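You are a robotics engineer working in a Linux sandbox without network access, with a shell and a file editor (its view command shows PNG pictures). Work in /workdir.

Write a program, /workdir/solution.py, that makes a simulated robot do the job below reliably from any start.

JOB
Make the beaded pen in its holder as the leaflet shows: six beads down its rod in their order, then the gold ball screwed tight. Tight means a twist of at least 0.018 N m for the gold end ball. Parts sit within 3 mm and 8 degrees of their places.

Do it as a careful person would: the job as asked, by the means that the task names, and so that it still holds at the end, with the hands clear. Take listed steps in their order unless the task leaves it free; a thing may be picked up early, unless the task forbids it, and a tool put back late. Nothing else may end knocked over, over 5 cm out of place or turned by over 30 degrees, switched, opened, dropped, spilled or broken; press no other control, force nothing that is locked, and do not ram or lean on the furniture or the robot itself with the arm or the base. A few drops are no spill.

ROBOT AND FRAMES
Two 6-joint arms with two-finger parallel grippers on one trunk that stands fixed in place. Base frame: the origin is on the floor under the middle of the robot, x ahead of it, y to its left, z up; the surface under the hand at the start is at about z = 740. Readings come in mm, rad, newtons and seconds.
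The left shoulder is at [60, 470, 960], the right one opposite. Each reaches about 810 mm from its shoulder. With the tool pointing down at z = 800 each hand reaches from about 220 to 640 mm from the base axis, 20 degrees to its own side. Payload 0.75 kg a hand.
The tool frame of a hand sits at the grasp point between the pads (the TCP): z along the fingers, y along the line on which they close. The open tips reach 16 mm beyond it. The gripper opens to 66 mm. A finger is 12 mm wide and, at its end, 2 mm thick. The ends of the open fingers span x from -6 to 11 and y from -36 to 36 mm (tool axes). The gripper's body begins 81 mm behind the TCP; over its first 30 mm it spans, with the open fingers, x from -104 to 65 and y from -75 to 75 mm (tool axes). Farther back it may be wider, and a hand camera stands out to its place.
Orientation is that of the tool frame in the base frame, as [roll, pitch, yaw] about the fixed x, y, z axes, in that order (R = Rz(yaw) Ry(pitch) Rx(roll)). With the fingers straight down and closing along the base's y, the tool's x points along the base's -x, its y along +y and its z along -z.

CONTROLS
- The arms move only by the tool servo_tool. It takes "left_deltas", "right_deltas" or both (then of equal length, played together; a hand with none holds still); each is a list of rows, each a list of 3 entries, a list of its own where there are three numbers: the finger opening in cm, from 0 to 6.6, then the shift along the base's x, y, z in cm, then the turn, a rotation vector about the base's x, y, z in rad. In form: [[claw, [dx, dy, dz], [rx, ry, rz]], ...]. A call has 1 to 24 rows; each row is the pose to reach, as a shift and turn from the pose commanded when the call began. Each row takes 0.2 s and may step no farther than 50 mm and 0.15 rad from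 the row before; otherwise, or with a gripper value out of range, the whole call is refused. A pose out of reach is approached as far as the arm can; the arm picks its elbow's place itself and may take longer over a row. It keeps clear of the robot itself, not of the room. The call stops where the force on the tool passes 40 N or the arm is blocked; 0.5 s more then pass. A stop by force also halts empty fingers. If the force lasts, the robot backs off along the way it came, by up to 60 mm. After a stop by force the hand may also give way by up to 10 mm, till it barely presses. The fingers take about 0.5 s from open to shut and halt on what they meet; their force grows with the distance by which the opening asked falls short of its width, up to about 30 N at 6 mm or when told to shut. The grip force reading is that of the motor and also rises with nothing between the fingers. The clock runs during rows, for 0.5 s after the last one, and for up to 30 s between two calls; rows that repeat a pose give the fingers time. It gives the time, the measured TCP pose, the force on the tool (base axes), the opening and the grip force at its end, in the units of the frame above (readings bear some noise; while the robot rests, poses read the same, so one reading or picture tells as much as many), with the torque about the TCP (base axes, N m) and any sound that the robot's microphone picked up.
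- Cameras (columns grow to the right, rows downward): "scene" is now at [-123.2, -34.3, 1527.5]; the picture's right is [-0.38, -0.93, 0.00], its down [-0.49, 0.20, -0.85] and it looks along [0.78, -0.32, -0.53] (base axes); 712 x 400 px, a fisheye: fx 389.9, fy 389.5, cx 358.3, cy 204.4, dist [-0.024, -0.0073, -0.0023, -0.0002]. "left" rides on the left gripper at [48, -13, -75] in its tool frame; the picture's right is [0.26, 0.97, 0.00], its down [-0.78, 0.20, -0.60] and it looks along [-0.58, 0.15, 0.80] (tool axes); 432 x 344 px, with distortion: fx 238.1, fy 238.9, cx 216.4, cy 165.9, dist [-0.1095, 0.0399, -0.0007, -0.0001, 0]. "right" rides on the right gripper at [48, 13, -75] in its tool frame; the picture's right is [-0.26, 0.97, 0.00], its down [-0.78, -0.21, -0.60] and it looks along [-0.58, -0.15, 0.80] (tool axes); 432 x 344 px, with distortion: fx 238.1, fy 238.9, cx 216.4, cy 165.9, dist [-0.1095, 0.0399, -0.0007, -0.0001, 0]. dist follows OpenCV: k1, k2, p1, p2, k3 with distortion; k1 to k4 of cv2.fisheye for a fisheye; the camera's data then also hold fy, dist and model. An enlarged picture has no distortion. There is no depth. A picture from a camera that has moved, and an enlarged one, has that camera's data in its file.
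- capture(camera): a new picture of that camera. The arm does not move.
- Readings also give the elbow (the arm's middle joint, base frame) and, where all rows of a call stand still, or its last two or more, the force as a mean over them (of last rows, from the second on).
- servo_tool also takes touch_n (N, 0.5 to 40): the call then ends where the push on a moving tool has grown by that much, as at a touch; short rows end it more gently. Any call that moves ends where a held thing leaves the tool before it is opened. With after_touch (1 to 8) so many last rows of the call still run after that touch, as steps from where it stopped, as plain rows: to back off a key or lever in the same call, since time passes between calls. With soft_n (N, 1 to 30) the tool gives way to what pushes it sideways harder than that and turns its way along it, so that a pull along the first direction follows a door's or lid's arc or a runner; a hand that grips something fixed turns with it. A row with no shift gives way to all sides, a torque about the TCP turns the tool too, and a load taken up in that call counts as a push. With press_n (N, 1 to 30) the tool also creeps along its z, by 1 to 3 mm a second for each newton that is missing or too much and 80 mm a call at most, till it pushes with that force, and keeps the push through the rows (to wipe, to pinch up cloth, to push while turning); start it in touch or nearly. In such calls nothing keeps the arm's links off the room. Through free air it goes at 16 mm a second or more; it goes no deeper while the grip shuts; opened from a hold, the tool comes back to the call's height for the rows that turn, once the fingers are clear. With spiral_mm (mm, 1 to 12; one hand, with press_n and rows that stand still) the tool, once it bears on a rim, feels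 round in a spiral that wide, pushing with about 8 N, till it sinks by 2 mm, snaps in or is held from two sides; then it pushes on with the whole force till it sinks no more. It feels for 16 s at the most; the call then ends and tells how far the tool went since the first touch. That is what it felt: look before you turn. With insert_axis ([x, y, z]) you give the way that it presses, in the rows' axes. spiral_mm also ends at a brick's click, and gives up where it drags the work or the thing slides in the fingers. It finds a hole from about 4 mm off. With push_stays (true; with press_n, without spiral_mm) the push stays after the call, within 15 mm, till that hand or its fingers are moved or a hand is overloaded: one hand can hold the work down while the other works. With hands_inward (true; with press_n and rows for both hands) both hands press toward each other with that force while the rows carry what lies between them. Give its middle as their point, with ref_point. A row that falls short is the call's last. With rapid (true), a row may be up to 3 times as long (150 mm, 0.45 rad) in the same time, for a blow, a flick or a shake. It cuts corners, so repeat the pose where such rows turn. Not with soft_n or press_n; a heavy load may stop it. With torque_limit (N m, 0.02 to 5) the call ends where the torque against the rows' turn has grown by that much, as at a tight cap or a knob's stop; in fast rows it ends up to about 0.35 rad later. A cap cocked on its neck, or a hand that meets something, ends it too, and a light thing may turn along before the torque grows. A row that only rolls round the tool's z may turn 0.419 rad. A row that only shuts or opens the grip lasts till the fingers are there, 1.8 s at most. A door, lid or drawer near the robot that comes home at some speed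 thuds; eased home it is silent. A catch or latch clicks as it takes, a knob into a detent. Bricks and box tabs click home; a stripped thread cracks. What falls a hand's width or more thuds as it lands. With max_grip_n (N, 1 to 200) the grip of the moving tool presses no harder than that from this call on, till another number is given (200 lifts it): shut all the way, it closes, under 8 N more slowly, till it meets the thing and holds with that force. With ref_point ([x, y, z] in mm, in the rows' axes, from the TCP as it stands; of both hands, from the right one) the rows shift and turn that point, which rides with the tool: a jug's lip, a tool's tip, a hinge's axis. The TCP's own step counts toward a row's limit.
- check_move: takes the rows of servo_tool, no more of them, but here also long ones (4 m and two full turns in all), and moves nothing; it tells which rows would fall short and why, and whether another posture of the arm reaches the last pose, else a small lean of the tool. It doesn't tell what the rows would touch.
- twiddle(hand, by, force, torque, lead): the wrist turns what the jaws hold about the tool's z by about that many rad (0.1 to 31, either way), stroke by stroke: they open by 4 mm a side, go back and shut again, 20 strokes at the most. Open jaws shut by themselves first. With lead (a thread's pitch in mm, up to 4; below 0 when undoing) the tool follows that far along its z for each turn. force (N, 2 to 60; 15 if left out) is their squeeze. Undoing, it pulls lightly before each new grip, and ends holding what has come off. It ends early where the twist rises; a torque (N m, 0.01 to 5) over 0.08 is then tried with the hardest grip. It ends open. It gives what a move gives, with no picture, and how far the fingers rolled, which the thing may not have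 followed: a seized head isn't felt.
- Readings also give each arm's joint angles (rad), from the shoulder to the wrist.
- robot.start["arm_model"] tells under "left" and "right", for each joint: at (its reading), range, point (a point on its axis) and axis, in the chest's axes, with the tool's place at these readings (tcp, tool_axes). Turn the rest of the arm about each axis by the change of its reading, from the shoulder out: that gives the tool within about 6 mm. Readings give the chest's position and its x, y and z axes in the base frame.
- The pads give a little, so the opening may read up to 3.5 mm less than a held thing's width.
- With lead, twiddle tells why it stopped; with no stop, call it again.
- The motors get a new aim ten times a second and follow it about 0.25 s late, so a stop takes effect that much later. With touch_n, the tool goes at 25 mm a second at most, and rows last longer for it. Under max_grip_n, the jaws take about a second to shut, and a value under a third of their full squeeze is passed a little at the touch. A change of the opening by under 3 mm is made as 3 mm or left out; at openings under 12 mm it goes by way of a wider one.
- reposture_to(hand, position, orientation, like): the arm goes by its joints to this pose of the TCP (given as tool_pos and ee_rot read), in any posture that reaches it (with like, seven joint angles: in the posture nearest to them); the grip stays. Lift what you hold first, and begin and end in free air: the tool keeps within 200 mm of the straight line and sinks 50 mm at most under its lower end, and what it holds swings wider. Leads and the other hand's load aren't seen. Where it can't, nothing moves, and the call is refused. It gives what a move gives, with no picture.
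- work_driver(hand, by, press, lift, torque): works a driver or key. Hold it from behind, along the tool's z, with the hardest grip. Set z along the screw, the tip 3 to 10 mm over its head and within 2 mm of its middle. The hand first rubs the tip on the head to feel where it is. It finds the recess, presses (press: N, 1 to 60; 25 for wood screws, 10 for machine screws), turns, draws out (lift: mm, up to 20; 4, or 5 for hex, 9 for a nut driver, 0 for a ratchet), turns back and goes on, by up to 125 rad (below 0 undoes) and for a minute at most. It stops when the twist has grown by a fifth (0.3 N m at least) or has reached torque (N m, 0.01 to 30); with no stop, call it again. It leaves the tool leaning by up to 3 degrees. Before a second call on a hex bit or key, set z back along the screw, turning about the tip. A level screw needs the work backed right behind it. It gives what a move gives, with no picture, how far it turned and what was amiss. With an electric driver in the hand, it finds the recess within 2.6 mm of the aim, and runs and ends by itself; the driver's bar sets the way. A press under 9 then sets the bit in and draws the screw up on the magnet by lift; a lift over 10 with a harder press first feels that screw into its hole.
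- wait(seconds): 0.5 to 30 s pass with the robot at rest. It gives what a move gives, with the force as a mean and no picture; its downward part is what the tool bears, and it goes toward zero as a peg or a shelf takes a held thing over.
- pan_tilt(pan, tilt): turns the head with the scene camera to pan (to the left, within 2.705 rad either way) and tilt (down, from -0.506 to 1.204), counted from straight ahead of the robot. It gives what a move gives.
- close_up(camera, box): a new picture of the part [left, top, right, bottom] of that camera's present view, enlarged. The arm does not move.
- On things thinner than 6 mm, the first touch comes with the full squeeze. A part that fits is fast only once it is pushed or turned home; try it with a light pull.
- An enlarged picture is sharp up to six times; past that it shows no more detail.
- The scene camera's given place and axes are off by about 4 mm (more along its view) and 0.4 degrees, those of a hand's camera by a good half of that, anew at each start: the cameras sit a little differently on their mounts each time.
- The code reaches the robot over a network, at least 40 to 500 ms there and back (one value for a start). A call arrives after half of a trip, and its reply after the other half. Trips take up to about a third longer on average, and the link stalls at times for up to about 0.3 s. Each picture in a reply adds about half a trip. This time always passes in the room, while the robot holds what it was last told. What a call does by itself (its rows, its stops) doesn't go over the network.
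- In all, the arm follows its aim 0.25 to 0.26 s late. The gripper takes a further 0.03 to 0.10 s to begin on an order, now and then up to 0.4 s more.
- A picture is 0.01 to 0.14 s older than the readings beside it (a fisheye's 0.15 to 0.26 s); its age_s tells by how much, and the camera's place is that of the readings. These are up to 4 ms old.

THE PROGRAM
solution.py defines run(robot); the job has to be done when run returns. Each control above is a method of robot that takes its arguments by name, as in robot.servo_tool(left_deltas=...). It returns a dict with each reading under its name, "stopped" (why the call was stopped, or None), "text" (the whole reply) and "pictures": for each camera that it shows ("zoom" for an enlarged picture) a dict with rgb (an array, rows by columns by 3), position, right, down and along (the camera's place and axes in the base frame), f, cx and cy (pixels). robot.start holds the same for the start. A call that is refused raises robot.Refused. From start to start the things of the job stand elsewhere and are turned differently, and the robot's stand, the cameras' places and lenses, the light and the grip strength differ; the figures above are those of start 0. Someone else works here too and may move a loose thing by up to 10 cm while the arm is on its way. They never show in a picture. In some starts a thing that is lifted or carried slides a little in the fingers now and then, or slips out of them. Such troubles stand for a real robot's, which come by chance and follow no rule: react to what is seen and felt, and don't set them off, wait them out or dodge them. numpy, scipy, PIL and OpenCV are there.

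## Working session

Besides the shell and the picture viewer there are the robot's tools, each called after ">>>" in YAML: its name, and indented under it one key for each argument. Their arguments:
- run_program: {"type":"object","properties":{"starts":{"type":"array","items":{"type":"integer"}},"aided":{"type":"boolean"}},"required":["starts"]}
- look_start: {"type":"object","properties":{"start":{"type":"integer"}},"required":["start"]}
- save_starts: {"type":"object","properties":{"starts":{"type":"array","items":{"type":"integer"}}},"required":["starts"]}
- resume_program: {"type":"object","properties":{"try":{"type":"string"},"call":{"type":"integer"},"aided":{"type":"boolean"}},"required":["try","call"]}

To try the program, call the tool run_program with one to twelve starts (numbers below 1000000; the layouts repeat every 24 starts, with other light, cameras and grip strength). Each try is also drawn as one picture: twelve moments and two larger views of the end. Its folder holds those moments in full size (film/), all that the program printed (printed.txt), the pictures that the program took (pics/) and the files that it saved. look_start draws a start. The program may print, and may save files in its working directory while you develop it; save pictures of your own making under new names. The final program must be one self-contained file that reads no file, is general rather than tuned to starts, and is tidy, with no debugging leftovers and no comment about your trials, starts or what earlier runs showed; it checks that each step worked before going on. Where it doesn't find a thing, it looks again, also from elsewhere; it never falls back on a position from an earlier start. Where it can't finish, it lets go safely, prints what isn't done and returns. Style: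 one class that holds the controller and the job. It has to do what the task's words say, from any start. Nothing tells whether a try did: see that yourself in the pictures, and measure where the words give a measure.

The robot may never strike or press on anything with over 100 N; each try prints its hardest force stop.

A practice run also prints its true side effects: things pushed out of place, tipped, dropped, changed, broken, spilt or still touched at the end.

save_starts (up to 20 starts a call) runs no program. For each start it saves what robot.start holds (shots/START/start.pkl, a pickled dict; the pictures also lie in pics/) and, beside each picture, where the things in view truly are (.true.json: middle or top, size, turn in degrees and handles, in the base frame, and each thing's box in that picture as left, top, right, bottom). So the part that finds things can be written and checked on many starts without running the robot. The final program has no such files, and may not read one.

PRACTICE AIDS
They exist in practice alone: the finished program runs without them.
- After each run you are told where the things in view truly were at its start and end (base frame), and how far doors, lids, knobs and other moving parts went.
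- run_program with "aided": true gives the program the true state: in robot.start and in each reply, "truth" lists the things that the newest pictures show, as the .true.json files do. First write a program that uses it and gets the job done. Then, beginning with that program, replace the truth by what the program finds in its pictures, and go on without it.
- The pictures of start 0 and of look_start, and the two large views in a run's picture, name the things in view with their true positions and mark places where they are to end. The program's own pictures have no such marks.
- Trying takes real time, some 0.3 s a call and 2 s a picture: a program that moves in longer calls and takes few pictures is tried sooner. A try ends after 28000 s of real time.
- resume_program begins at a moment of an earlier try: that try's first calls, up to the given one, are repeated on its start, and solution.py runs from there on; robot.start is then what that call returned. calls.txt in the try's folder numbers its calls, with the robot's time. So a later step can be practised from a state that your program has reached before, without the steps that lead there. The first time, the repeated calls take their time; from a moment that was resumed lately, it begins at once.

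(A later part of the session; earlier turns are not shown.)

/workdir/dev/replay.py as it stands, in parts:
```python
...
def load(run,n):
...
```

```bash
cd /workdir && cat dev/stubr.py; cat dev/wrap.py; python3 - <<'E'
import pickle,glob
f=sorted(glob.glob('shots/*/start.pkl'))[0]
s=pickle.load(open(f,'rb'))
import json
print(json.dumps(s['arm_model'],default=str)[:3000])
E
```

```text
import sys; sys.path.insert(0,'/workdir/dev')
import wrap, numpy as np, job
class Resumed:
    def __init__(s,r):
        s.r=r; s.Refused=r.Refused; pics={}; truth=[]
        for c in ('scene','left','right'):
            rep=r.capture(camera=c); pics[c]=rep['pictures'][c]; truth+=rep.get('truth') or []
        s.start=dict(r.wait(seconds=0.5),pictures=pics,truth=truth)
    def __getattr__(s,k): return getattr(s.r,k)
def run(robot):
    def go(m):
        m.prepare(); T=wrap.S.truth
        names=list(job.PARTS); k=next(i for i,n in enumerate(names) if n in T and T[n]['centre'][2]<800)
        m.done=names[:k]
        m.persist(m.fit,names[k]); m.done.append(names[k])
        m.park(); m.survey()
    wrap.go(Resumed(robot),go)
"""logging wrapper (development only)"""
import sys,os,time,traceback,pickle; sys.path.insert(0,'/workdir/dev')
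import numpy as np,cv2
import job
from job import *
np.set_printoptions(linewidth=200,formatter={'float':lambda x:f'{x:.1f}','int':str})
S=Record(calls=0,t=0,truth={},depth=0,n=0,m=None,f=None,pic=0,save=True)
T0=time.time(); LIMIT=120*60
def log(*a):
    if S.f is None: S.f=open('log.txt','w'); os.makedirs('dbg',exist_ok=True)
    print(f"{S.calls:4d} {S.t:6.1f} "+' '*S.depth+' '.join(str(x) for x in a),file=S.f,flush=True)
class Proxy:
    def __init__(s,r): s.r=r; s.start=r.start; s.Refused=r.Refused; s.note(r.start)
    def note(s,rep):
        S.t=rep.get('t',S.t)
        for t in rep.get('truth') or []: S.truth[t['name']]=dict(t,call=S.calls)
        if rep.get('stopped'): log('STOPPED',rep['stopped'].split(';')[0],*[rep.get(h+k) for h in SIDE for k in ('_ft_force','_moment','_opening') if h in rep['stopped']])
        for k in rep:
            if 'reach' in k: log('REACH',k,rep[k])
    def __getattr__(s,k):
        def call(**a):
            if time.time()-T0>LIMIT: raise TimeoutError('dev wall limit')
            rep=getattr(s.r,k)(**a); S.calls+=1; s.note(rep); return rep
        return call
def pt(u): return tuple(np.round(np.asarray(u)*2+.5).astype(int))
def big(p): return cv2.resize((255*np.clip(p['rgb']/np.percentile(p['rgb'],99.5),0,1)**.85).astype(np.uint8),None,fx=2,fy=2,interpolation=cv2.INTER_CUBIC)
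def save(im,p,c,r,kind):
    s=int(2*r*p['f']/((c-p['position'])@p['along'])); im=cv2.getRectSubPix(im,(2*s,2*s),tuple(float(x) for x in project(p,c)*2))
    im=cv2.resize(im,(360,360),interpolation=cv2.INTER_AREA); S.n+=1
    name=f'{S.n:03d}_{S.calls}_{kind}'; cv2.imwrite(f'dbg/{name}.jpg',im[:,:,::-1]); return f'#{S.n}'
def keep(kind,pic,*a):
    p={k:v for k,v in pic.items() if k not in('tone','rgb','clear')}; p['png']=cv2.imencode('.png',pic['rgb'][:,:,::-1])[1]; p['clear']=cv2.imencode('.png',np.uint8(pic['clear']))[1]
    pickle.dump((kind,p,a),open(f'dbg/{S.n:03d}.pkl','wb'))
def pname(part): return next(n for n,p in {**PARTS,**SPARES}.items() if p is part)
def tool(pic,c): return (c-pic['tool'][0])@pic['tool'][1] if 'tool' in pic else c
def fitted(kind,fn):
    def w(pic,part,centre,*a,**k):
        t0=time.process_time(); f=fn(pic,part,centre,*a,**k); im=big(pic); dt=time.process_time()-t0
        cv2.drawMarker(im,pt(project(pic,centre)),(255,0,0),0,14,1)
        if f and part is PARTS[BALL]: S.ball=f.centre
        if f:
            for u in project(pic,outline(pic,f.centre+part.vertices@f.R.T,40)[0]): cv2.circle(im,pt(u),2,(0,255,0),-1)
            ax=f.R[:,2]*np.sign(f.R[:,2]@(pic['position']-f.centre))
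            for u in project(pic,mouth(part,f.centre,ax))[::2]: cv2.circle(im,pt(u),2,(0,255,0),-1)
        tag=save(im,pic,f.centre if f else centre,20 if f else 45,kind+'_'+pname(part)[:4]); keep(kind,pic,pname(part),centre,a,k)
        log(kind,tag,pname(part)[:4],f"d={f.centre-centre} tool={tool(pic,f.centre)} axis={np.degrees(np.arcsin(f.axis[:2]))*np.sign(f.axis[2])}{'+-'[int(f.axis[2]<0)]} sc={f.score:.2f} hole={f.hole:.2f} {dt:.1f}s" if f else 'NONE')
        return f
    return w
job.track=fitted('track',job.track); job.recognise=fitted('recog',job.recognise)
_sr=job.sight_rod
def sr(pic,tip,axis,bare,span):
    s=_sr(pic,tip,axis,bare,span); im=big(pic); cv2.drawMarker(im,pt(project(pic,tip)),(255,0,0),0,14,1); c=tip
    if s:
        dist=np.linalg.norm(tip-s.origin); c=s.origin+s.sight*dist; d=np.cross(s.normal,s.sight)
        cv2.circle(im,pt(project(pic,c)),int(2*ROD_RADIUS*pic['f']/dist)+4,(0,255,0),1)
        for t in np.arange(4,s.length+1,4): cv2.circle(im,pt(project(pic,c+d*t)),2,(0,255,0),-1)
    tag=save(im,pic,c,20 if s else span+15,'rod'); keep('rod',pic,tip,axis,bare,span)
    log('rod',tag,f"merit={s.merit:.2f} d={c-tip+ROD_RADIUS*axis}" if s else 'NONE'); return s
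job.sight_rod=sr
_lr=job.locate_rod
def lr(ss,tip,axis,doubt):
    r=_lr(ss,tip,axis,doubt)
    if len(ss)>1: log('locate',f"{r[0]} d={r[0]-tip} axis={np.degrees(r[1][:2])} misfit={r[2]:.1f}")
    return r
job.locate_rod=lr
_fc=job.finger_correction
def fc(*a):
    r=_fc(*a); log('fingers',r[0],np.degrees(rotvec(r[1])),f'{r[2]:.2f}'); return r
job.finger_correction=fc
_bm=job.board_misfits
def bm(a,b,h):
    r=_bm(a,b,h)
    for p in (a,b): S.n+=1; keep('board',p,pname(h.part),h.centre); cv2.imwrite(f'dbg/w{S.n:03d}_board.png',p['rgb'][:,:,::-1])
    log('BOARD',f'#{S.n}',pname(h.part)[:4],r,b['tool'][0]-a['tool'][0],truth(pname(h.part)),truth('blue faceted bead')); return r
job.board_misfits=bm
def truth(name):
    t=S.truth.get(name); return f"{name[:4]}@{t['call']}:{t['centre']} t{t['tilt']} y{t['yaw']:.0f}" if t else ''
def short(x):
    if isinstance(x,Record): return pname(x)[:4] if hasattr(x,'vertices') else getattr(x,'name','.')
    if isinstance(x,np.ndarray) and x.ndim==2: return 'R'
    return str(x) if not isinstance(x,float) else f'{x:.2f}'
def traced(name,after=None,quiet=False):
    fn=getattr(job.PenMaker,name)
    def w(self,*a,**k):
        if not quiet: log('>',name,self.arm.hand[0],*[short(x) for x in a if not callable(x)]); S.depth+=1
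        try: r=fn(self,*a,**k)
        except Exception as e:
            if not quiet: log('RAISE',repr(e))
            raise
        finally: S.depth-=not quiet
        if after and (text:=after(self,r,*a)): log('=',name,text)
        return r
    setattr(job.PenMaker,name,w)
def held(m):
    h=m.arm.held; return f"c={h.centre} lean={np.degrees(np.arctan2(-h.axis[0],-h.axis[2])):.1f} side={np.degrees(h.axis[1]):.1f} op={m.reading[m.arm.hand+'_opening']} "+truth(pname(h.part))
def force(m): return f"F={np.array(m.reading[m.arm.hand+'_ft_force'])}"
for n in 'lift unjam withdraw put_on pick set_down thread tighten learn_rod search clear_hand close_in calibrate'.split(): traced(n)
traced('align',lambda m,r,*a:f"tip={r[0]} off={m.where(m.arm.held.entry)-r[0]} elbow={m.joints()[2]} {truth('pink pen blank')} {truth(pname(m.arm.held.part))}")
traced('find_rod',lambda m,r,*a:f"{r} skew={np.degrees(rotvec(m.arm.skew))}")
traced('move',lambda m,r,g,*a:f"err={forward(m.arm.hand,m.joints())[0]-forward(m.arm.hand,g)[0]} dq={np.round((m.joints()-g)*1e3).astype(int)} {''.join('-0+'[int(w)+1] for w in m.arm.way)} sag={np.round(m.arm.sag[:5]*1e3).astype(int)} drag={np.round(m.arm.drag[:3]*1e3).astype(int)}",True)
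traced('lower',lambda m,r,pt,top,*a:f"went={m.where(pt)-top} {force(m)} tip={m.where([9,0,15.7])}")
traced('inspect',lambda m,r,*a:held(m),True)
traced('set_fingers',lambda m,r,o:f"{o} -> {m.reading[m.arm.hand+'_opening']} {force(m)} M={-np.array(m.reading[m.arm.hand+'_moment'])@m.pose()[1][:,2]:.3f}",True)
traced('plan_grasp',lambda m,r,i:f"{r.hand} heading={np.degrees(bearing(-r.R[:,0])):.0f} radial={np.degrees(bearing(i.place-SHOULDER[r.hand])):.0f} tilt={np.degrees(np.arcsin(-r.R[2,0])):.0f} op={r.opening} merit={r.merit:.1f}",True)
traced('survey',lambda m,r:f"pen={m.pen.middle[:2]} boards={[(b.middle[:2].round().tolist(),round(np.degrees(b.yaw))) for b in m.boards]} "+' '.join(f"{n[:4]}{i.place.round().astype(int)}{i.merit:.2f}" for n,i in m.items.items()),True)
traced('is_on',lambda m,r,n:f"{n[:4]} {r} {truth(n)}",True)
traced('stroke',lambda m,r,by,back:f"by={by:.2f} elbow={m.joints()[2]:.2f} before: {truth(BALL)} {truth('pink pen blank')}",True)
traced('is_tight',lambda m,r,c:f"{r} h={m.heights[-1]:.2f} {truth(BALL)}",True)
traced('identify',lambda m,r,spots:' '.join(f"{n[:4]}{i.place.round().astype(int)}{i.merit:.2f}" for n,i in r.items()) if spots and spots[0].origin[2]<1400 else '',True)
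traced('is_caught',lambda m,r,tip:f"{r} went={m.where(m.arm.held.entry)-tip}",True)
_lb=job.last_bead
def lb(pic,c,span):
    r=_lb(pic,c,span)
    if r is not None and S.ball is not None: log('gap',f"{np.linalg.norm(S.ball-r):.2f} {S.ball-r} {truth(BALL)}")
    return r
job.last_bead=lb; S.ball=None
def go(robot,fn=None):
    m=S.m=job.PenMaker(Proxy(robot)); t0=time.process_time()
    try: (fn or job.PenMaker.make)(m)
    except Exception:
        log(traceback.format_exc()); print(traceback.format_exc()[-600:])
    print(f"calls {S.calls} t {S.t:.0f} cpu {time.process_time()-t0:.0f}")
def drills(robot,drops=0,hide=()):
    """practice only: let parts fall on the way to the rod, and hide one from the survey"""
    rng=np.random.default_rng(int(abs(robot.start['left_tool_pos'][0])*10)+drills.seed)
    todo=set(rng.choice(list(PARTS),drops,replace=False)); hide=set(hide); log('drills',todo,hide)
    thread,play,pick=job.PenMaker.thread,job.PenMaker.play,job.PenMaker.pick
    def th(self):
        name=pname(self.arm.held.part)
        if name in todo:
            todo.remove(name)
            def pl(steps,**o):
                del self.play
                k=int(rng.integers(1,len(steps)+1)); play(self,steps[:k-1]+[(steps[k-1][0],30),(steps[min(k,len(steps)-1)][0],30)])
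                self.arm.held=None; self.robot.wait(seconds=1); raise RuntimeError(f'drill drop at row {k}/{len(steps)} z={self.pose()[0]}')
            self.play=pl
        return thread(self)
    def pk(self,name):
        if name in hide: hide.remove(name); self.items.pop(name,None)
        return pick(self,name)
    job.PenMaker.thread,job.PenMaker.pick=th,pk
drills.seed=0
def faces():
    """practice only: the first part found lying is taken end to end"""
    import inspect,textwrap
    src=open(job.__file__).read(); a=src.index('    def plan_grasp'); b=src.index('    def hover')
    src=textwrap.dedent(src[a:b]); assert '(0, 4, 45, 45, 30)' in src
    ns=dict(vars(job)); exec(src.replace('(0, 4, 45, 45, 30)','(40, 44, 45, 45, 0)'),ns)
    usual,setdown=job.PenMaker.plan_grasp,job.PenMaker.set_down; st=Record(armed=True,used=False)
    def pg(self,item):
        if st.armed and abs(item.axis[2])<0.3:
            r=ns['plan_grasp'](self,item); st.used=True; log('FACES',r.hand,r.merit,r.R.T@item.axis); return r
        return usual(self,item)
    def sd(self):
        if st.used: st.armed=False
        return setdown(self)
    job.PenMaker.plan_grasp,job.PenMaker.set_down=pg,sd
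def doubt(robot):
    """practice only: the first time the ball is rightly caught, deny it or fail"""
    fn=job.PenMaker.is_caught; st=Record(armed=True); mode=int(abs(robot.start['left_tool_pos'][0])*10)%2
    def ic(self,tip):
        r=fn(self,tip)
        if r and st.armed and self.arm.held.part is PARTS[BALL]:
            st.armed=False; log('DOUBT',mode)
            if mode: raise RuntimeError('drill failure with the ball seated')
            return False
        return r
    job.PenMaker.is_caught=ic
{"left": {"at": [0.9266, 0.39479, 0.0, 1.11753, 0.00157, 1.65108, 0.92153], "range": [[-3.05433, 3.05433], [-1.81514, 1.22173], [0.0, 0.0], [0.03491, 3.10669], [-3.05433, 3.05433], [-1.8326, 2.19911], [-3.05433, 3.05433]], "point": [[60.0, 470.0, -48.1], [60.0, 470.0, 0.0], [60.0, 470.0, 0.0], [162.3, 333.8, 254.0], [282.2, 174.2, 265.7], [342.2, 94.3, 271.6], [340.7, 96.1, 166.9]], "axis": [[0.0, 0.0, -1.0], [0.7996, 0.6006, 0.0], [0.0, 0.0, 0.0], [0.7996, 0.6006, 0.0], [-0.5995, 0.7982, -0.0585], [0.7996, 0.6005, -0.0016], [0.0143, -0.0164, 0.9998]], "slides": [false, false, false, false, false, false, false], "tcp": [339.4, 97.6, 71.9], "tool_axes": [[-0.9999, 0.0043, 0.0136], [0.0045, 0.9999, 0.0163], [-0.0135, 0.0164, -0.9998]]}, "right": {"at": [1.04702, 0.19635, 0.0, 1.30097, 0.00017, 1.66522, 1.04091], "range": [[-3.05433, 3.05433], [-1.81514, 1.22173], [0.0, 0.0], [0.03491, 3.10669], [-3.05433, 3.05433], [-1.8326, 2.19911], [-3.05433, 3.05433]], "point": [[60.0, -470.0, -48.0], [60.0, -470.0, 0.0], [60.0, -470.0, 0.0], [118.5, -368.7, 282.6], [218.2, -196.0, 297.3], [268.1, -109.7, 304.7], [267.0, -111.6, 199.9]], "axis": [[0.0, 0.0, 1.0], [-0.8659, 0.5002, 0.0], [0.0, 0.0, 0.0], [-0.8659, 0.5002, 0.0], [0.4988, 0.8636, 0.0735], [-0.8659, 0.5001, 0.0001], [-0.0106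, -0.018, -0.9998]], "slides": [false, false, false, false, false, false, false], "tcp": [266.1, -113.3, 105.0], "tool_axes": [[-0.9999, -0.0053, 0.0099], [-0.0055, 0.9998, -0.018], [-0.0098, -0.018, -0.9998]]}}
```

```bash
cd /workdir && grep -v "= move" runs/046_start223/log.txt | cut -c1-220 | sed -n 1,70p
```

```text
   1  238.5 > calibrate l
   3  241.2  = set_fingers 36 -> 35.9 F=[-3.6 -0.5 -2.4] M=0.021
   5  242.6  = set_fingers 16 -> 15.1 F=[-3.3 -0.4 -1.9] M=0.013
   6  242.6  fingers [3.6 -3.3 -3.2] [0.2 -0.0 0.2] 0.83
   7  243.5 > calibrate r
   9  246.3  = set_fingers 36 -> 35.1 F=[2.5 1.5 -0.6] M=-0.004
  11  247.6  = set_fingers 16 -> 17.0 F=[0.4 0.0 -1.1] M=-0.024
  12  247.6  fingers [-1.2 -1.1 5.4] [0.1 0.1 -0.1] 0.95
  18  248.8 = survey pen=[464.0 -144.0] boards=[([466.0, 42.0], 0), ([406.0, -304.0], 28)] purp[371 161 748]0.85 gree[442 -314 768]0.79 red [405 -364 766]0.78 blue[494 68 766]0.78 pink[631 -20 751]0.71 yell[357 -269 763]
  18  248.8 > learn_rod l
  18  248.8 > learn_rod r
  20  257.7  > find_rod r [464.0 -144.0 913.0] 32
  22  259.1   rod #1 merit=2.24 d=[6.6 0.4 5.1]
  24  261.2   rod #2 merit=2.68 d=[5.1 3.4 5.5]
  24  261.2   locate [473.1 -140.2 913.7] d=[9.1 3.8 0.7] axis=[1.0 -0.8] misfit=0.1
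  25  262.9  = find_rod [474.0 -140.9 913.8] skew=[-0.8 -1.0 0.0]
  25  262.9 > put_on r pink ribbed bead
  29  266.0  = survey pen=[464.0 -144.0] boards=[([466.0, 42.0], 0), ([406.0, -304.0], 28)] purp[371 161 748]0.85 gree[442 -314 768]0.79 red [405 -364 766]0.77 blue[494 68 766]0.77 pink[631 -20 751]0.70 yell[357 -269 763
  29  266.0  = is_on pink False pink@29:[639.0, -17.0, 751.0] t0 y-175
  29  266.0  > pick r pink ribbed bead
  29  266.0   > search r pink ribbed bead
  29  266.0   = plan_grasp right heading=45 radial=38 tilt=47 op=38.1 merit=-4.5
  32  275.4   recog #3 pink d=[6.4 0.2 2.5] tool=[17.8 -4.5 65.1] axis=[1.9 -0.9]+ sc=0.66 hole=0.73 0.2s
  32  275.4   > close_in r pink . [3.5 0.0 11.0] R
  34  277.3    track #4 pink d=[0.3 0.3 -0.4] tool=[17.4 0.2 24.0] axis=[1.7 -1.3]+ sc=0.69 hole=0.77 0.1s
  34  277.3    RAISE RuntimeError('a pose is out of reach')
  34  277.3   RAISE RuntimeError('a pose is out of reach')
  34  277.3  RAISE RuntimeError('a pose is out of reach')
  34  277.3 > clear_hand r
  36  282.2 > put_on r pink ribbed bead
  38  282.2  = survey pen=[464.0 -144.0] boards=[([466.0, 42.0], 0), ([406.0, -304.0], 28)] purp[371 161 748]0.85 gree[442 -314 768]0.79 blue[494 68 766]0.79 red [405 -364 766]0.77 pink[629 -20 750]0.71 yell[357 -269 763
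  38  282.2  = is_on pink False pink@38:[639.0, -17.0, 751.0] t0 y-175
  38  282.2  > pick r pink ribbed bead
  38  282.2   > search r pink ribbed bead
  38  282.2   = plan_grasp right heading=45 radial=38 tilt=47 op=38.1 merit=-9.3
  41  290.9   recog #5 pink d=[7.3 0.3 2.5] tool=[21.8 -7.0 67.0] axis=[2.0 -1.0]+ sc=0.68 hole=0.78 0.2s
  41  290.9   > close_in r pink . [3.5 0.0 11.0] R
  43  292.8    track #6 pink d=[0.6 0.2 -0.6] tool=[16.8 -0.6 23.7] axis=[1.7 -1.4]+ sc=0.67 hole=0.64 0.1s
  43  292.8    RAISE RuntimeError('a pose is out of reach')
  43  292.8   RAISE RuntimeError('a pose is out of reach')
  43  292.8  RAISE RuntimeError('a pose is out of reach')
  43  292.8 > clear_hand r
  45  297.9 > put_on r pink ribbed bead
  47  297.9  = survey pen=[464.0 -144.0] boards=[([466.0, 42.0], 0), ([406.0, -304.0], 28)] purp[371 161 748]0.85 gree[442 -314 768]0.80 blue[494 68 766]0.78 red [405 -364 766]0.77 pink[629 -20 750]0.72 yell[357 -269 763
  47  297.9  = is_on pink False pink@47:[639.0, -17.0, 751.0] t0 y-175
  47  297.9  > pick r pink ribbed bead
  47  297.9   > search r pink ribbed bead
  47  297.9   = plan_grasp right heading=45 radial=38 tilt=47 op=38.1 merit=-13.3
  50  306.6   recog #7 pink d=[7.6 0.1 2.1] tool=[20.1 -5.2 64.1] axis=[1.9 -1.1]+ sc=0.65 hole=0.69 0.2s
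  50  306.6   > close_in r pink . [3.5 0.0 11.0] R
  52  308.5    track #8 pink d=[0.3 0.3 0.0] tool=[16.4 0.5 25.2] axis=[1.7 -1.3]+ sc=0.67 hole=0.74 0.1s
  52  308.5    RAISE RuntimeError('a pose is out of reach')
  52  308.5   RAISE RuntimeError('a pose is out of reach')
  52  308.5  RAISE RuntimeError('a pose is out of reach')
  52  308.5 > clear_hand r
  54  313.4 > put_on r pink ribbed bead
  56  313.4  = survey pen=[464.0 -144.0] boards=[([466.0, 42.0], 0), ([406.0, -304.0], 28)] purp[371 161 748]0.84 gree[442 -314 768]0.79 blue[494 68 766]0.79 red [405 -364 766]0.78 pink[629 -20 750]0.71 yell[357 -269 763
  56  313.4  = is_on pink False pink@56:[639.0, -17.0, 751.0] t0 y-175
  56  313.4  > pick r pink ribbed bead
  56  313.4   > search r pink ribbed bead
  56  313.4   = plan_grasp right heading=45 radial=38 tilt=47 op=38.1 merit=-17.3
  59  322.4   recog #9 pink d=[7.6 0.3 2.4] tool=[19.4 -2.0 63.8] axis=[1.9 -1.3]+ sc=0.66 hole=0.66 0.2s
  59  322.4   > close_in r pink . [3.5 0.0 11.0] R
  61  324.2    track #10 pink d=[0.2 0.3 -0.3] tool=[17.7 1.1 25.5] axis=[1.6 -1.4]+ sc=0.69 hole=0.75 0.1s
  61  324.2    RAISE RuntimeError('a pose is out of reach')
  61  324.2   RAISE RuntimeError('a pose is out of reach')
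  61  324.2  RAISE RuntimeError('a pose is out of reach')
  61  324.2 > clear_hand r
  63  329.1 > put_on r pink ribbed bead
  65  329.1  = survey pen=[464.0 -144.0] boards=[([466.0, 42.0], 0), ([406.0, -304.0], 28)] purp[371 161 748]0.86 gree[442 -314 768]0.79 blue[494 68 766]0.78 red [405 -364 766]0.78 pink[629 -20 750]0.70 yell[357 -269 763
```

```bash
cd /workdir && cut -c1-230 runs/047_start218/log.txt | awk '/> put_on/{f=1} f' | sed -n 1,110p
```

```text
  36  137.2 > put_on r white round bead
  38  142.1  = move err=[-0.8 -0.4 2.6] dq=[-2 -6 0 3 -1 0] -+++++ sag=[0 16 19 0 -2] drag=[5 14 2]
  40  142.1  = survey pen=[534.0 20.0] boards=[([536.0, 208.0], 0), ([530.0, -184.0], 26)] gree[570 -197 768]0.80 blac[544 -147 763]0.79 red [531 -246 766]0.78 purp[488 70 748]0.76 blue[564 235 766]0.74 teal[423 246 748]0.73 yell[
  40  142.1  = is_on whit False whit@40:[603.0, 6.0, 748.0] t0 y-27
  40  142.1  > pick r white round bead
  40  142.1   > search r white round bead
  40  142.1   RAISE RuntimeError('the white round bead is out of reach')
  40  142.1  RAISE RuntimeError('the white round bead is out of reach')
  40  142.1 > clear_hand r
  40  142.1 > put_on r white round bead
  42  142.1  = survey pen=[534.0 20.0] boards=[([536.0, 208.0], 0), ([530.0, -184.0], 26)] red [531 -246 766]0.79 gree[570 -197 768]0.79 blac[544 -147 763]0.78 purp[488 70 748]0.76 blue[564 235 766]0.75 teal[423 246 748]0.74 yell[
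  42  142.1  = is_on whit False whit@42:[603.0, 6.0, 748.0] t0 y-27
  42  142.1  > pick r white round bead
  42  142.1   > search r white round bead
  44  157.1    = move err=[-0.2 -0.8 -3.2] dq=[0 7 0 3 -1 -4] -+-++- sag=[0 16 14 2 -3] drag=[5 11 2]
  45  157.1    = identify purp[474 58 748]0.80 whit[601 7 748]0.76 blac[536 -161 757]0.72 red [525 -260 760]0.70 gree[564 -211 762]0.68 yell[474 -164 757]0.60 gold[571 -17 748]0.42 pink[554 -7 750]0.30
  45  157.1   = plan_grasp right heading=52 radial=41 tilt=47 op=32.91454466805902 merit=-16.5
  47  162.5   = move err=[-1.7 0.6 4.4] dq=[0 -6 -7 -2 9 -2] --++-- sag=[0 14 12 1 0] drag=[5 10 4]
  49  168.6   = move err=[1.7 2.5 -0.3] dq=[0 11 -18 10 4 -15] -+++-- sag=[0 20 13 4 -1] drag=[5 14 2]
  50  168.6   recog #6 whit d=[-8.3 9.1 -3.5] tool=[26.4 11.4 62.9] axis=[-4.1 2.9]+ sc=0.69 hole=0.80 0.3s
  50  168.6   > close_in r whit . [4.0 0.0 11.5] R
  51  171.3    = move err=[-2.8 -2.5 -7.5] dq=[-1 4 12 9 1 -10] ++--++ sag=[-1 22 17 7 0] drag=[6 14 5]
  52  172.6    = move err=[-0.6 -1.0 -1.4] dq=[0 -1 5 -2 1 0] ++--++ sag=[-1 22 20 6 0] drag=[6 14 5]
  53  172.6    track #7 whit d=[-0.6 2.1 1.6] tool=[14.2 2.5 24.7] axis=[-4.4 2.1]+ sc=0.55 hole=0.89 0.1s
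  54  174.8    = move err=[0.0 0.5 -0.3] dq=[-1 5 -11 -2 11 -8] ++-+-- sag=[-1 25 14 5 4] drag=[6 14 5]
  55  174.8    track #8 whit d=[-1.1 1.3 -0.4] tool=[4.5 2.4 12.4] axis=[-4.3 1.9]+ sc=0.57 hole=0.78 0.1s
  56  176.9    = move err=[2.0 -1.8 1.2] dq=[-4 0 -6 -10 8 -2] +-+--+ sag=[-3 24 12 1 8] drag=[6 14 7]
  57  178.2    = move err=[1.6 -2.0 0.4] dq=[-3 0 -3 -10 6 8] +-++-+ sag=[-5 24 10 -2 11] drag=[6 14 7]
  58  179.5    = move err=[2.1 -1.7 1.9] dq=[-4 -2 -1 3 4 -8] +-+--+ sag=[-7 24 10 -1 13] drag=[6 14 7]
  59  181.0    = move err=[1.7 -1.8 1.2] dq=[-3 -3 2 -8 -1 11] +++--+ sag=[-9 23 11 -5 13] drag=[6 15 7]
  60  182.3    = move err=[1.8 -2.4 0.4] dq=[-5 -2 1 3 2 -6] +++--+ sag=[-11 23 11 -3 14] drag=[6 15 7]
  61  183.6    = move err=[2.0 -2.6 0.3] dq=[-5 -1 -2 -1 7 -5] +++--+ sag=[-14 23 10 -4 18] drag=[6 15 7]
  62  183.6    track #9 whit d=[0.2 0.6 0.2] tool=[4.2 4.0 13.6] axis=[-4.1 1.5]+ sc=0.55 hole=0.80 0.1s
  63  185.6    = move err=[1.4 -1.3 -0.2] dq=[-4 2 -2 14 2 -19] ++-++- sag=[-14 24 9 1 19] drag=[6 15 6]
  64  187.1    = move err=[1.8 -2.3 0.6] dq=[-2 -2 1 -21 1 16] +-+--+ sag=[-16 23 9 -6 19] drag=[6 14 6]
  65  188.7    = move err=[1.6 -2.0 0.1] dq=[-3 -2 3 -2 -2 2] +++--+ sag=[-17 22 9 -8 18] drag=[6 15 6]
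  66  190.0    = move err=[1.9 -2.7 0.8] dq=[-5 -2 -1 -4 8 1] +++--+ sag=[-20 22 9 -10 22] drag=[6 15 6]
  67  191.4    STOPPED stopped in row 2 (right hand): the force on the tool passed its limit at 40 N (the readings are from after the stop) [-6.5, -6.5, 4.1] [0.62, -0.16, 0.62] 32.9
  67  191.4    RAISE RuntimeError('the right arm stopped short: stopped in row 2 (right hand): the force on the tool passed its limit at 40 N (the readings are from after the stop); the commanded pose is now the measured one')
  67  191.4   RAISE RuntimeError('the right arm stopped short: stopped in row 2 (right hand): the force on the tool passed its limit at 40 N (the readings are from after the stop); the commanded pose is now the measured one')
  67  191.4  RAISE RuntimeError('the right arm stopped short: stopped in row 2 (right hand): the force on the tool passed its limit at 40 N (the readings are from after the stop); the commanded pose is now the measured one')
  67  191.4 > clear_hand r
  68  193.4  STOPPED stopped in row 6 (right hand): the arm was blocked (hand on something outside) [2.5, 2.9, -0.5] [0.02, -0.04, 0.05] 32.9
  70  198.8  = move err=[5.7 2.3 4.5] dq=[-2 15 -29 12 2 -17] +-+--+ sag=[-21 27 -7 -3 22] drag=[6 19 6]
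  71  200.0 > put_on r white round bead
  73  200.0  = survey pen=[534.0 20.0] boards=[([536.0, 208.0], 0), ([530.0, -184.0], 26)] red [531 -246 766]0.79 gree[570 -197 768]0.79 blac[544 -148 763]0.78 purp[488 70 748]0.77 teal[423 246 748]0.74 blue[564 235 766]0.73 yell[
  73  200.0  = is_on whit False whit@73:[603.0, 6.0, 748.0] t0 y-27
  73  200.0  > pick r white round bead
  73  200.0   > search r white round bead
  75  209.2    = move err=[1.4 -3.0 -2.3] dq=[3 14 -17 -4 1 -3] --++-- sag=[2 22 2 -2 1] drag=[5 10 4]
  76  209.2    = identify purp[474 58 748]0.78 whit[601 7 748]0.74 blac[535 -161 757]0.70 red [524 -260 760]0.70 gree[564 -211 762]0.69 yell[474 -164 757]0.67 gold[570 -16 748]0.40 pink[554 -6 750]0.31
  76  209.2   = plan_grasp right heading=52 radial=41 tilt=47 op=25.914544668059023 merit=-8.4
  78  214.9   = move err=[-2.4 -0.8 1.7] dq=[5 -8 4 -5 2 0] --++-- sag=[4 18 2 -5 2] drag=[5 10 4]
  80  220.9   = move err=[0.5 -0.1 -0.0] dq=[-1 1 1 12 -3 -20] ++++-- sag=[0 21 11 4 1] drag=[4 13 6]
  81  220.9   recog #10 whit d=[-7.9 8.6 -3.4] tool=[26.9 12.6 65.5] axis=[-4.1 2.9]+ sc=0.69 hole=0.82 0.2s
  81  220.9   > close_in r whit . [4.0 0.0 11.5] R
  82  223.7    = move err=[-1.1 -2.5 -4.3] dq=[-1 -1 14 1 -6 3] ++--++ sag=[-1 21 16 4 -1] drag=[4 13 9]
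  83  223.7    track #11 whit d=[-1.3 2.6 1.5] tool=[10.6 2.9 23.2] axis=[-4.9 1.8]+ sc=0.60 hole=0.74 0.1s
  84  225.7    = move err=[0.6 -0.9 -0.3] dq=[-2 1 -1 4 2 -6] ++-+-- sag=[-2 21 16 6 -1] drag=[4 13 9]
  85  227.0    = move err=[0.8 -0.7 0.1] dq=[-2 0 -1 2 1 -5] ++---+ sag=[-3 21 16 6 -1] drag=[4 13 9]
  86  228.3    = move err=[0.8 -1.3 -0.4] dq=[-2 2 -5 -7 8 5] +-+--+ sag=[-4 22 14 3 4] drag=[4 13 11]
  87  229.6    = move err=[0.7 -1.5 -0.4] dq=[-1 -2 5 -4 -3 4] +-+--+ sag=[-5 22 14 1 2] drag=[4 13 11]
  88  230.9    = move err=[-0.3 -1.0 0.1] dq=[-2 -2 1 6 8 -4] +---++ sag=[-6 22 15 4 4] drag=[4 13 11]
  89  230.9    track #12 whit d=[-0.6 0.7 -0.0] tool=[4.0 1.6 13.2] axis=[-4.3 1.8]+ sc=0.48 hole=0.84 0.1s
  90  233.3   = set_fingers 0 -> 16.6 F=[-2.7 -4.7 0.6] M=0.287
  90  233.3   > lift r
  91  235.2    = move err=[-2.7 0.9 -5.9] dq=[4 10 -4 -12 2 12] +-+-++ sag=[-6 27 13 -3 6] drag=[4 13 12]
  92  236.7    = move err=[-2.1 1.3 -2.4] dq=[4 4 -4 -15 6 20] --+-++ sag=[-5 29 11 -11 9] drag=[5 13 12]
  93  236.7   track #13 whit d=[1.3 1.5 -0.0] tool=[3.1 -0.1 14.4] axis=[-4.2 1.6]+ sc=0.61 hole=0.75 0.1s
  93  236.7   = inspect c=[3.1 -0.1 14.4] lean=45.0 side=4.2 op=16.6 whit@93:[603.0, 8.0, 787.0] t1 y-20
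  93  236.7  > thread r
  95  242.0   = move err=[-3.0 1.3 2.5] dq=[2 -10 13 18 -12 -19] -++--+ sag=[-4 26 18 -2 5] drag=[5 16 12]
  95  242.0   > find_rod r [516.8 20.8 914.5] 12
  97  243.5    rod #14 merit=2.87 d=[-2.5 1.9 2.1]
  99  246.3    rod #15 merit=3.01 d=[-1.8 3.4 0.9]
  99  246.3    locate [515.0 24.1 915.5] d=[-1.8 3.4 1.0] axis=[0.7 0.5] misfit=0.0
 100  248.7   = find_rod [515.4 24.5 915.7] skew=[3.2 3.9 0.0]
 100  248.7   > align r [515.4 24.5 915.7]
 101  250.2    = move err=[-1.1 3.0 4.0] dq=[4 -3 -4 2 -4 6] ++--++ sag=[-2 24 17 -1 3] drag=[4 16 11]
 102  251.5    = move err=[-1.6 2.0 -0.1] dq=[4 1 -2 -1 0 -8] -++-+- sag=[-1 25 16 -1 4] drag=[5 16 11]
 103  253.0    = move err=[-1.2 1.4 2.1] dq=[3 -2 -4 0 4 -3] --++-- sag=[1 24 14 -1 5] drag=[5 15 11]
 104  254.4    = move err=[0.6 0.6 2.2] dq=[-1 -1 -3 8 -1 -6] --++-- sag=[0 24 12 3 4] drag=[5 15 11]
 105  255.7    = move err=[1.0 0.4 2.2] dq=[0 0 -5 -3 1 0] --+--+ sag=[0 24 10 2 5] drag=[5 15 11]
 106  257.1    = move err=[1.8 -1.0 0.2] dq=[-3 1 -1 -1 -2 -1] --+--+ sag=[0 24 9 2 4] drag=[5 15 11]
 107  257.1    track #16 whit d=[-0.1 -0.1 -0.0] tool=[3.2 -0.1 14.3] axis=[-1.3 -0.4]+ sc=0.51 hole=0.83 0.1s
 107  257.1    = inspect c=[3.2 -0.1 14.3] lean=44.7 side=4.6 op=16.6 whit@107:[527.0, 10.0, 928.0] t2 y-24
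 107  257.1    rod #17 merit=2.96 d=[-0.6 -0.5 -0.3]
 107  257.1   = align tip=[515.2 24.3 915.2] off=[1.4 -1.1 5.9] elbow=1.178 pink@107:[525.0, 11.0, 829.0] t1 y-90 whit@107:[527.0, 10.0, 928.0] t2 y-24
 108  259.4   = move err=[0.8 -0.2 0.8] dq=[0 0 -4 -5 3 9] ++--++ sag=[0 25 8 -1 5] drag=[5 15 10]
 108  259.4   > lower r [9.2 -0.8 20.3] [515.2 24.3 915.2] R [3.0 12.0 21.0 30.0]
 109  261.3    = move err=[0.2 -0.0 -2.0] dq=[0 4 -2 0 2 1] ++++-- sag=[0 25 8 -1 5] drag=[5 15 10]
 110  262.9    = move err=[-1.0 0.2 -1.2] dq=[2 1 1 -2 2 0] +++--- sag=[0 25 8 -1 5] drag=[5 15 10]
 111  264.6    = move err=[-1.4 -0.1 -2.5] dq=[2 2 1 -1 4 -2] -++--+ sag=[0 25 8 -1 5] drag=[5 15 10]
 112  266.2    = move err=[-1.4 0.2 -1.6] dq=[2 1 0 0 5 -2] -++--+ sag=[0 25 8 -1 5] drag=[5 15 10]
 112  266.2   = lower went=[-0.6 -0.0 -31.4] F=[0.2 1.4 2.3] tip=[512.0 22.4 887.3]
 113  266.2   track #18 whit d=[0.1 0.1 -0.0] tool=[3.2 -0.1 14.4] axis=[1.6 0.3]+ sc=0.52 hole=0.60 0.1s
 113  266.2   = inspect c=[3.2 -0.1 14.4] lean=46.2 side=3.4 op=16.6 whit@113:[526.0, 10.0, 890.0] t3 y-25
 113  266.2   = is_caught True went=[-0.9 0.0 -31.4]
 115  269.6   = set_fingers 32.91454466805902 -> 32.6 F=[-0.8 -1.4 -0.7] M=0.017
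 117  274.6  = move err=[-1.1 -0.4 2.9] dq=[-2 -8 2 3 -3 -3] -++-++ sag=[0 20 8 0 4] drag=[5 15 10]
 119  274.6  = survey pen=[534.0 20.0] boards=[([536.0, 208.0], 0), ([530.0, -184.0], 26)] blac[544 -147 763]0.80 gree[570 -197 768]0.79 red [531 -246 766]0.78 purp[489 70 748]0.75 teal[423 246 748]0.74 blue[564 235 766]0.74 yell[
 120  274.6  = is_on whit True whit@120:[525.0, 10.0, 825.0] t0 y-26
 122  274.6 = survey pen=[534.0 20.0] boards=[([536.0, 208.0], 0), ([530.0, -184.0], 26)] blac[544 -147 763]0.79 red [531 -246 766]0.78 gree[570 -197 768]0.78 purp[489 70 748]0.77 blue[564 235 766]0.74 teal[423 246 748]0.74 yell[4
```

```bash
cd /workdir && cat dev/cover.py; ls shots | tr '\n' ' '; ls runs | tail -30 | tr '\n' ' '; ls runs/043_start223; cat runs/043_start223/printed.txt | head -20
```

```text
import sys,pickle,time; sys.path.insert(0,'/workdir/dev')
import job; from job import *
def maker(pen,boards=()):
    m=PenMaker.__new__(PenMaker); m.arms={h:Record(hand=h,rod=None) for h in SIDE}; m.tried=[]; m.misses=[]
    m.pen=Record(middle=np.array([*pen,745.]),yaw=0); x,y=pen
    m.blocks=[block((x, y), TABLE, radius=2000), block((x, y), TABLE + 5, PLATE_SIZE, 0),block((x, y), HOLDER_TOP, radius=20), block((x, y), ROD_TOP + 14, radius=12),block((0, 0), 830, (380, 1300)),block((860, y), 1005, (300, 700))]
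    m.blocks += [block((x + 80, y + side * 560), 800, (260, 330)) for side in (-1, 1)]
    for bx,by,yaw in boards:
        b=Record(middle=np.array([bx,by,752.]),yaw=yaw); m.blocks.append(block(b.middle, BOARD_TOP, BOARD_SIZE, yaw)); m.blocks+=[block(p,PEG_TOP,radius=5) for p in pegs(b)]
    return m
def plan(m,name,place,axis):
    it=Record(name=name,part=PARTS[name],place=np.array([*place,740+PARTS[name].half]),axis=unit(axis))
    try: return m.plan_grasp(it),it
    except RuntimeError: return None,it
if __name__=='__main__':
    m=maker((525,10),[(525,195,0),(520,-191,0.45)])
    for ax in ([0,0,1],[-.79,.62,0]):
        t=time.time(); p,it=plan(m,'yellow flat bead',(608,-17),ax)
        print(p and (p.hand,round(np.degrees(bearing(-p.R[:,0]))),round(np.degrees(np.arcsin(-p.R[2,0]))),round(p.merit,1),(p.R.T@it.axis).round(2)),round(time.time()-t,1))
    rng=np.random.default_rng(0)
    for x in range(700,200,-35):
        row=[]
        for y in range(250,-251,-50):
            s=''
            for ax in ([0,0,1],[1,0,0],[.7,.7,0],[0,1,0]):
                p,it=plan(m,'yellow flat bead',(x,y),ax)
                c=p and gap(placed(body_spheres(p.hand),it.place-p.R@GRIP_POINT,p.R),m.blocks)
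                s+='-' if not p else 'x' if c<0 else 'o' if c<8 else '#'
            row.append(s)
        print(x,*row,flush=True)
0 1 10 11 118 142 166 190 2 22 3 4 46 5 6 7 70 8 9 94 041_start212 041_start213 041_start214 041_start215 042_start118 042_start142 042_start166 042_start204 042_start213 042_start214 042_start22 042_start46 042_start70 042_start94 043_start216 043_start217 043_start218 043_start219 043_start220 043_start221 043_start222 043_start223 043_start224 043_start225 043_start226 043_start227 044_start223 045_start218 046_start223 047_start218 calls.txt
film
film.png
pics
printed.txt
solution.py
Setback: the pink ribbed bead isn't where it seemed to be
Setback: a pose is out of reach
Setback: a pose is out of reach
Setback: a pose is out of reach
Setback: a pose is out of reach
Setback: a pose is out of reach
Setback: a pose is out of reach
Setback: a pose is out of reach
Not done (a pose is out of reach). Still to be fitted: pink ribbed bead, yellow flat bead, purple round bead, gold end ball
```

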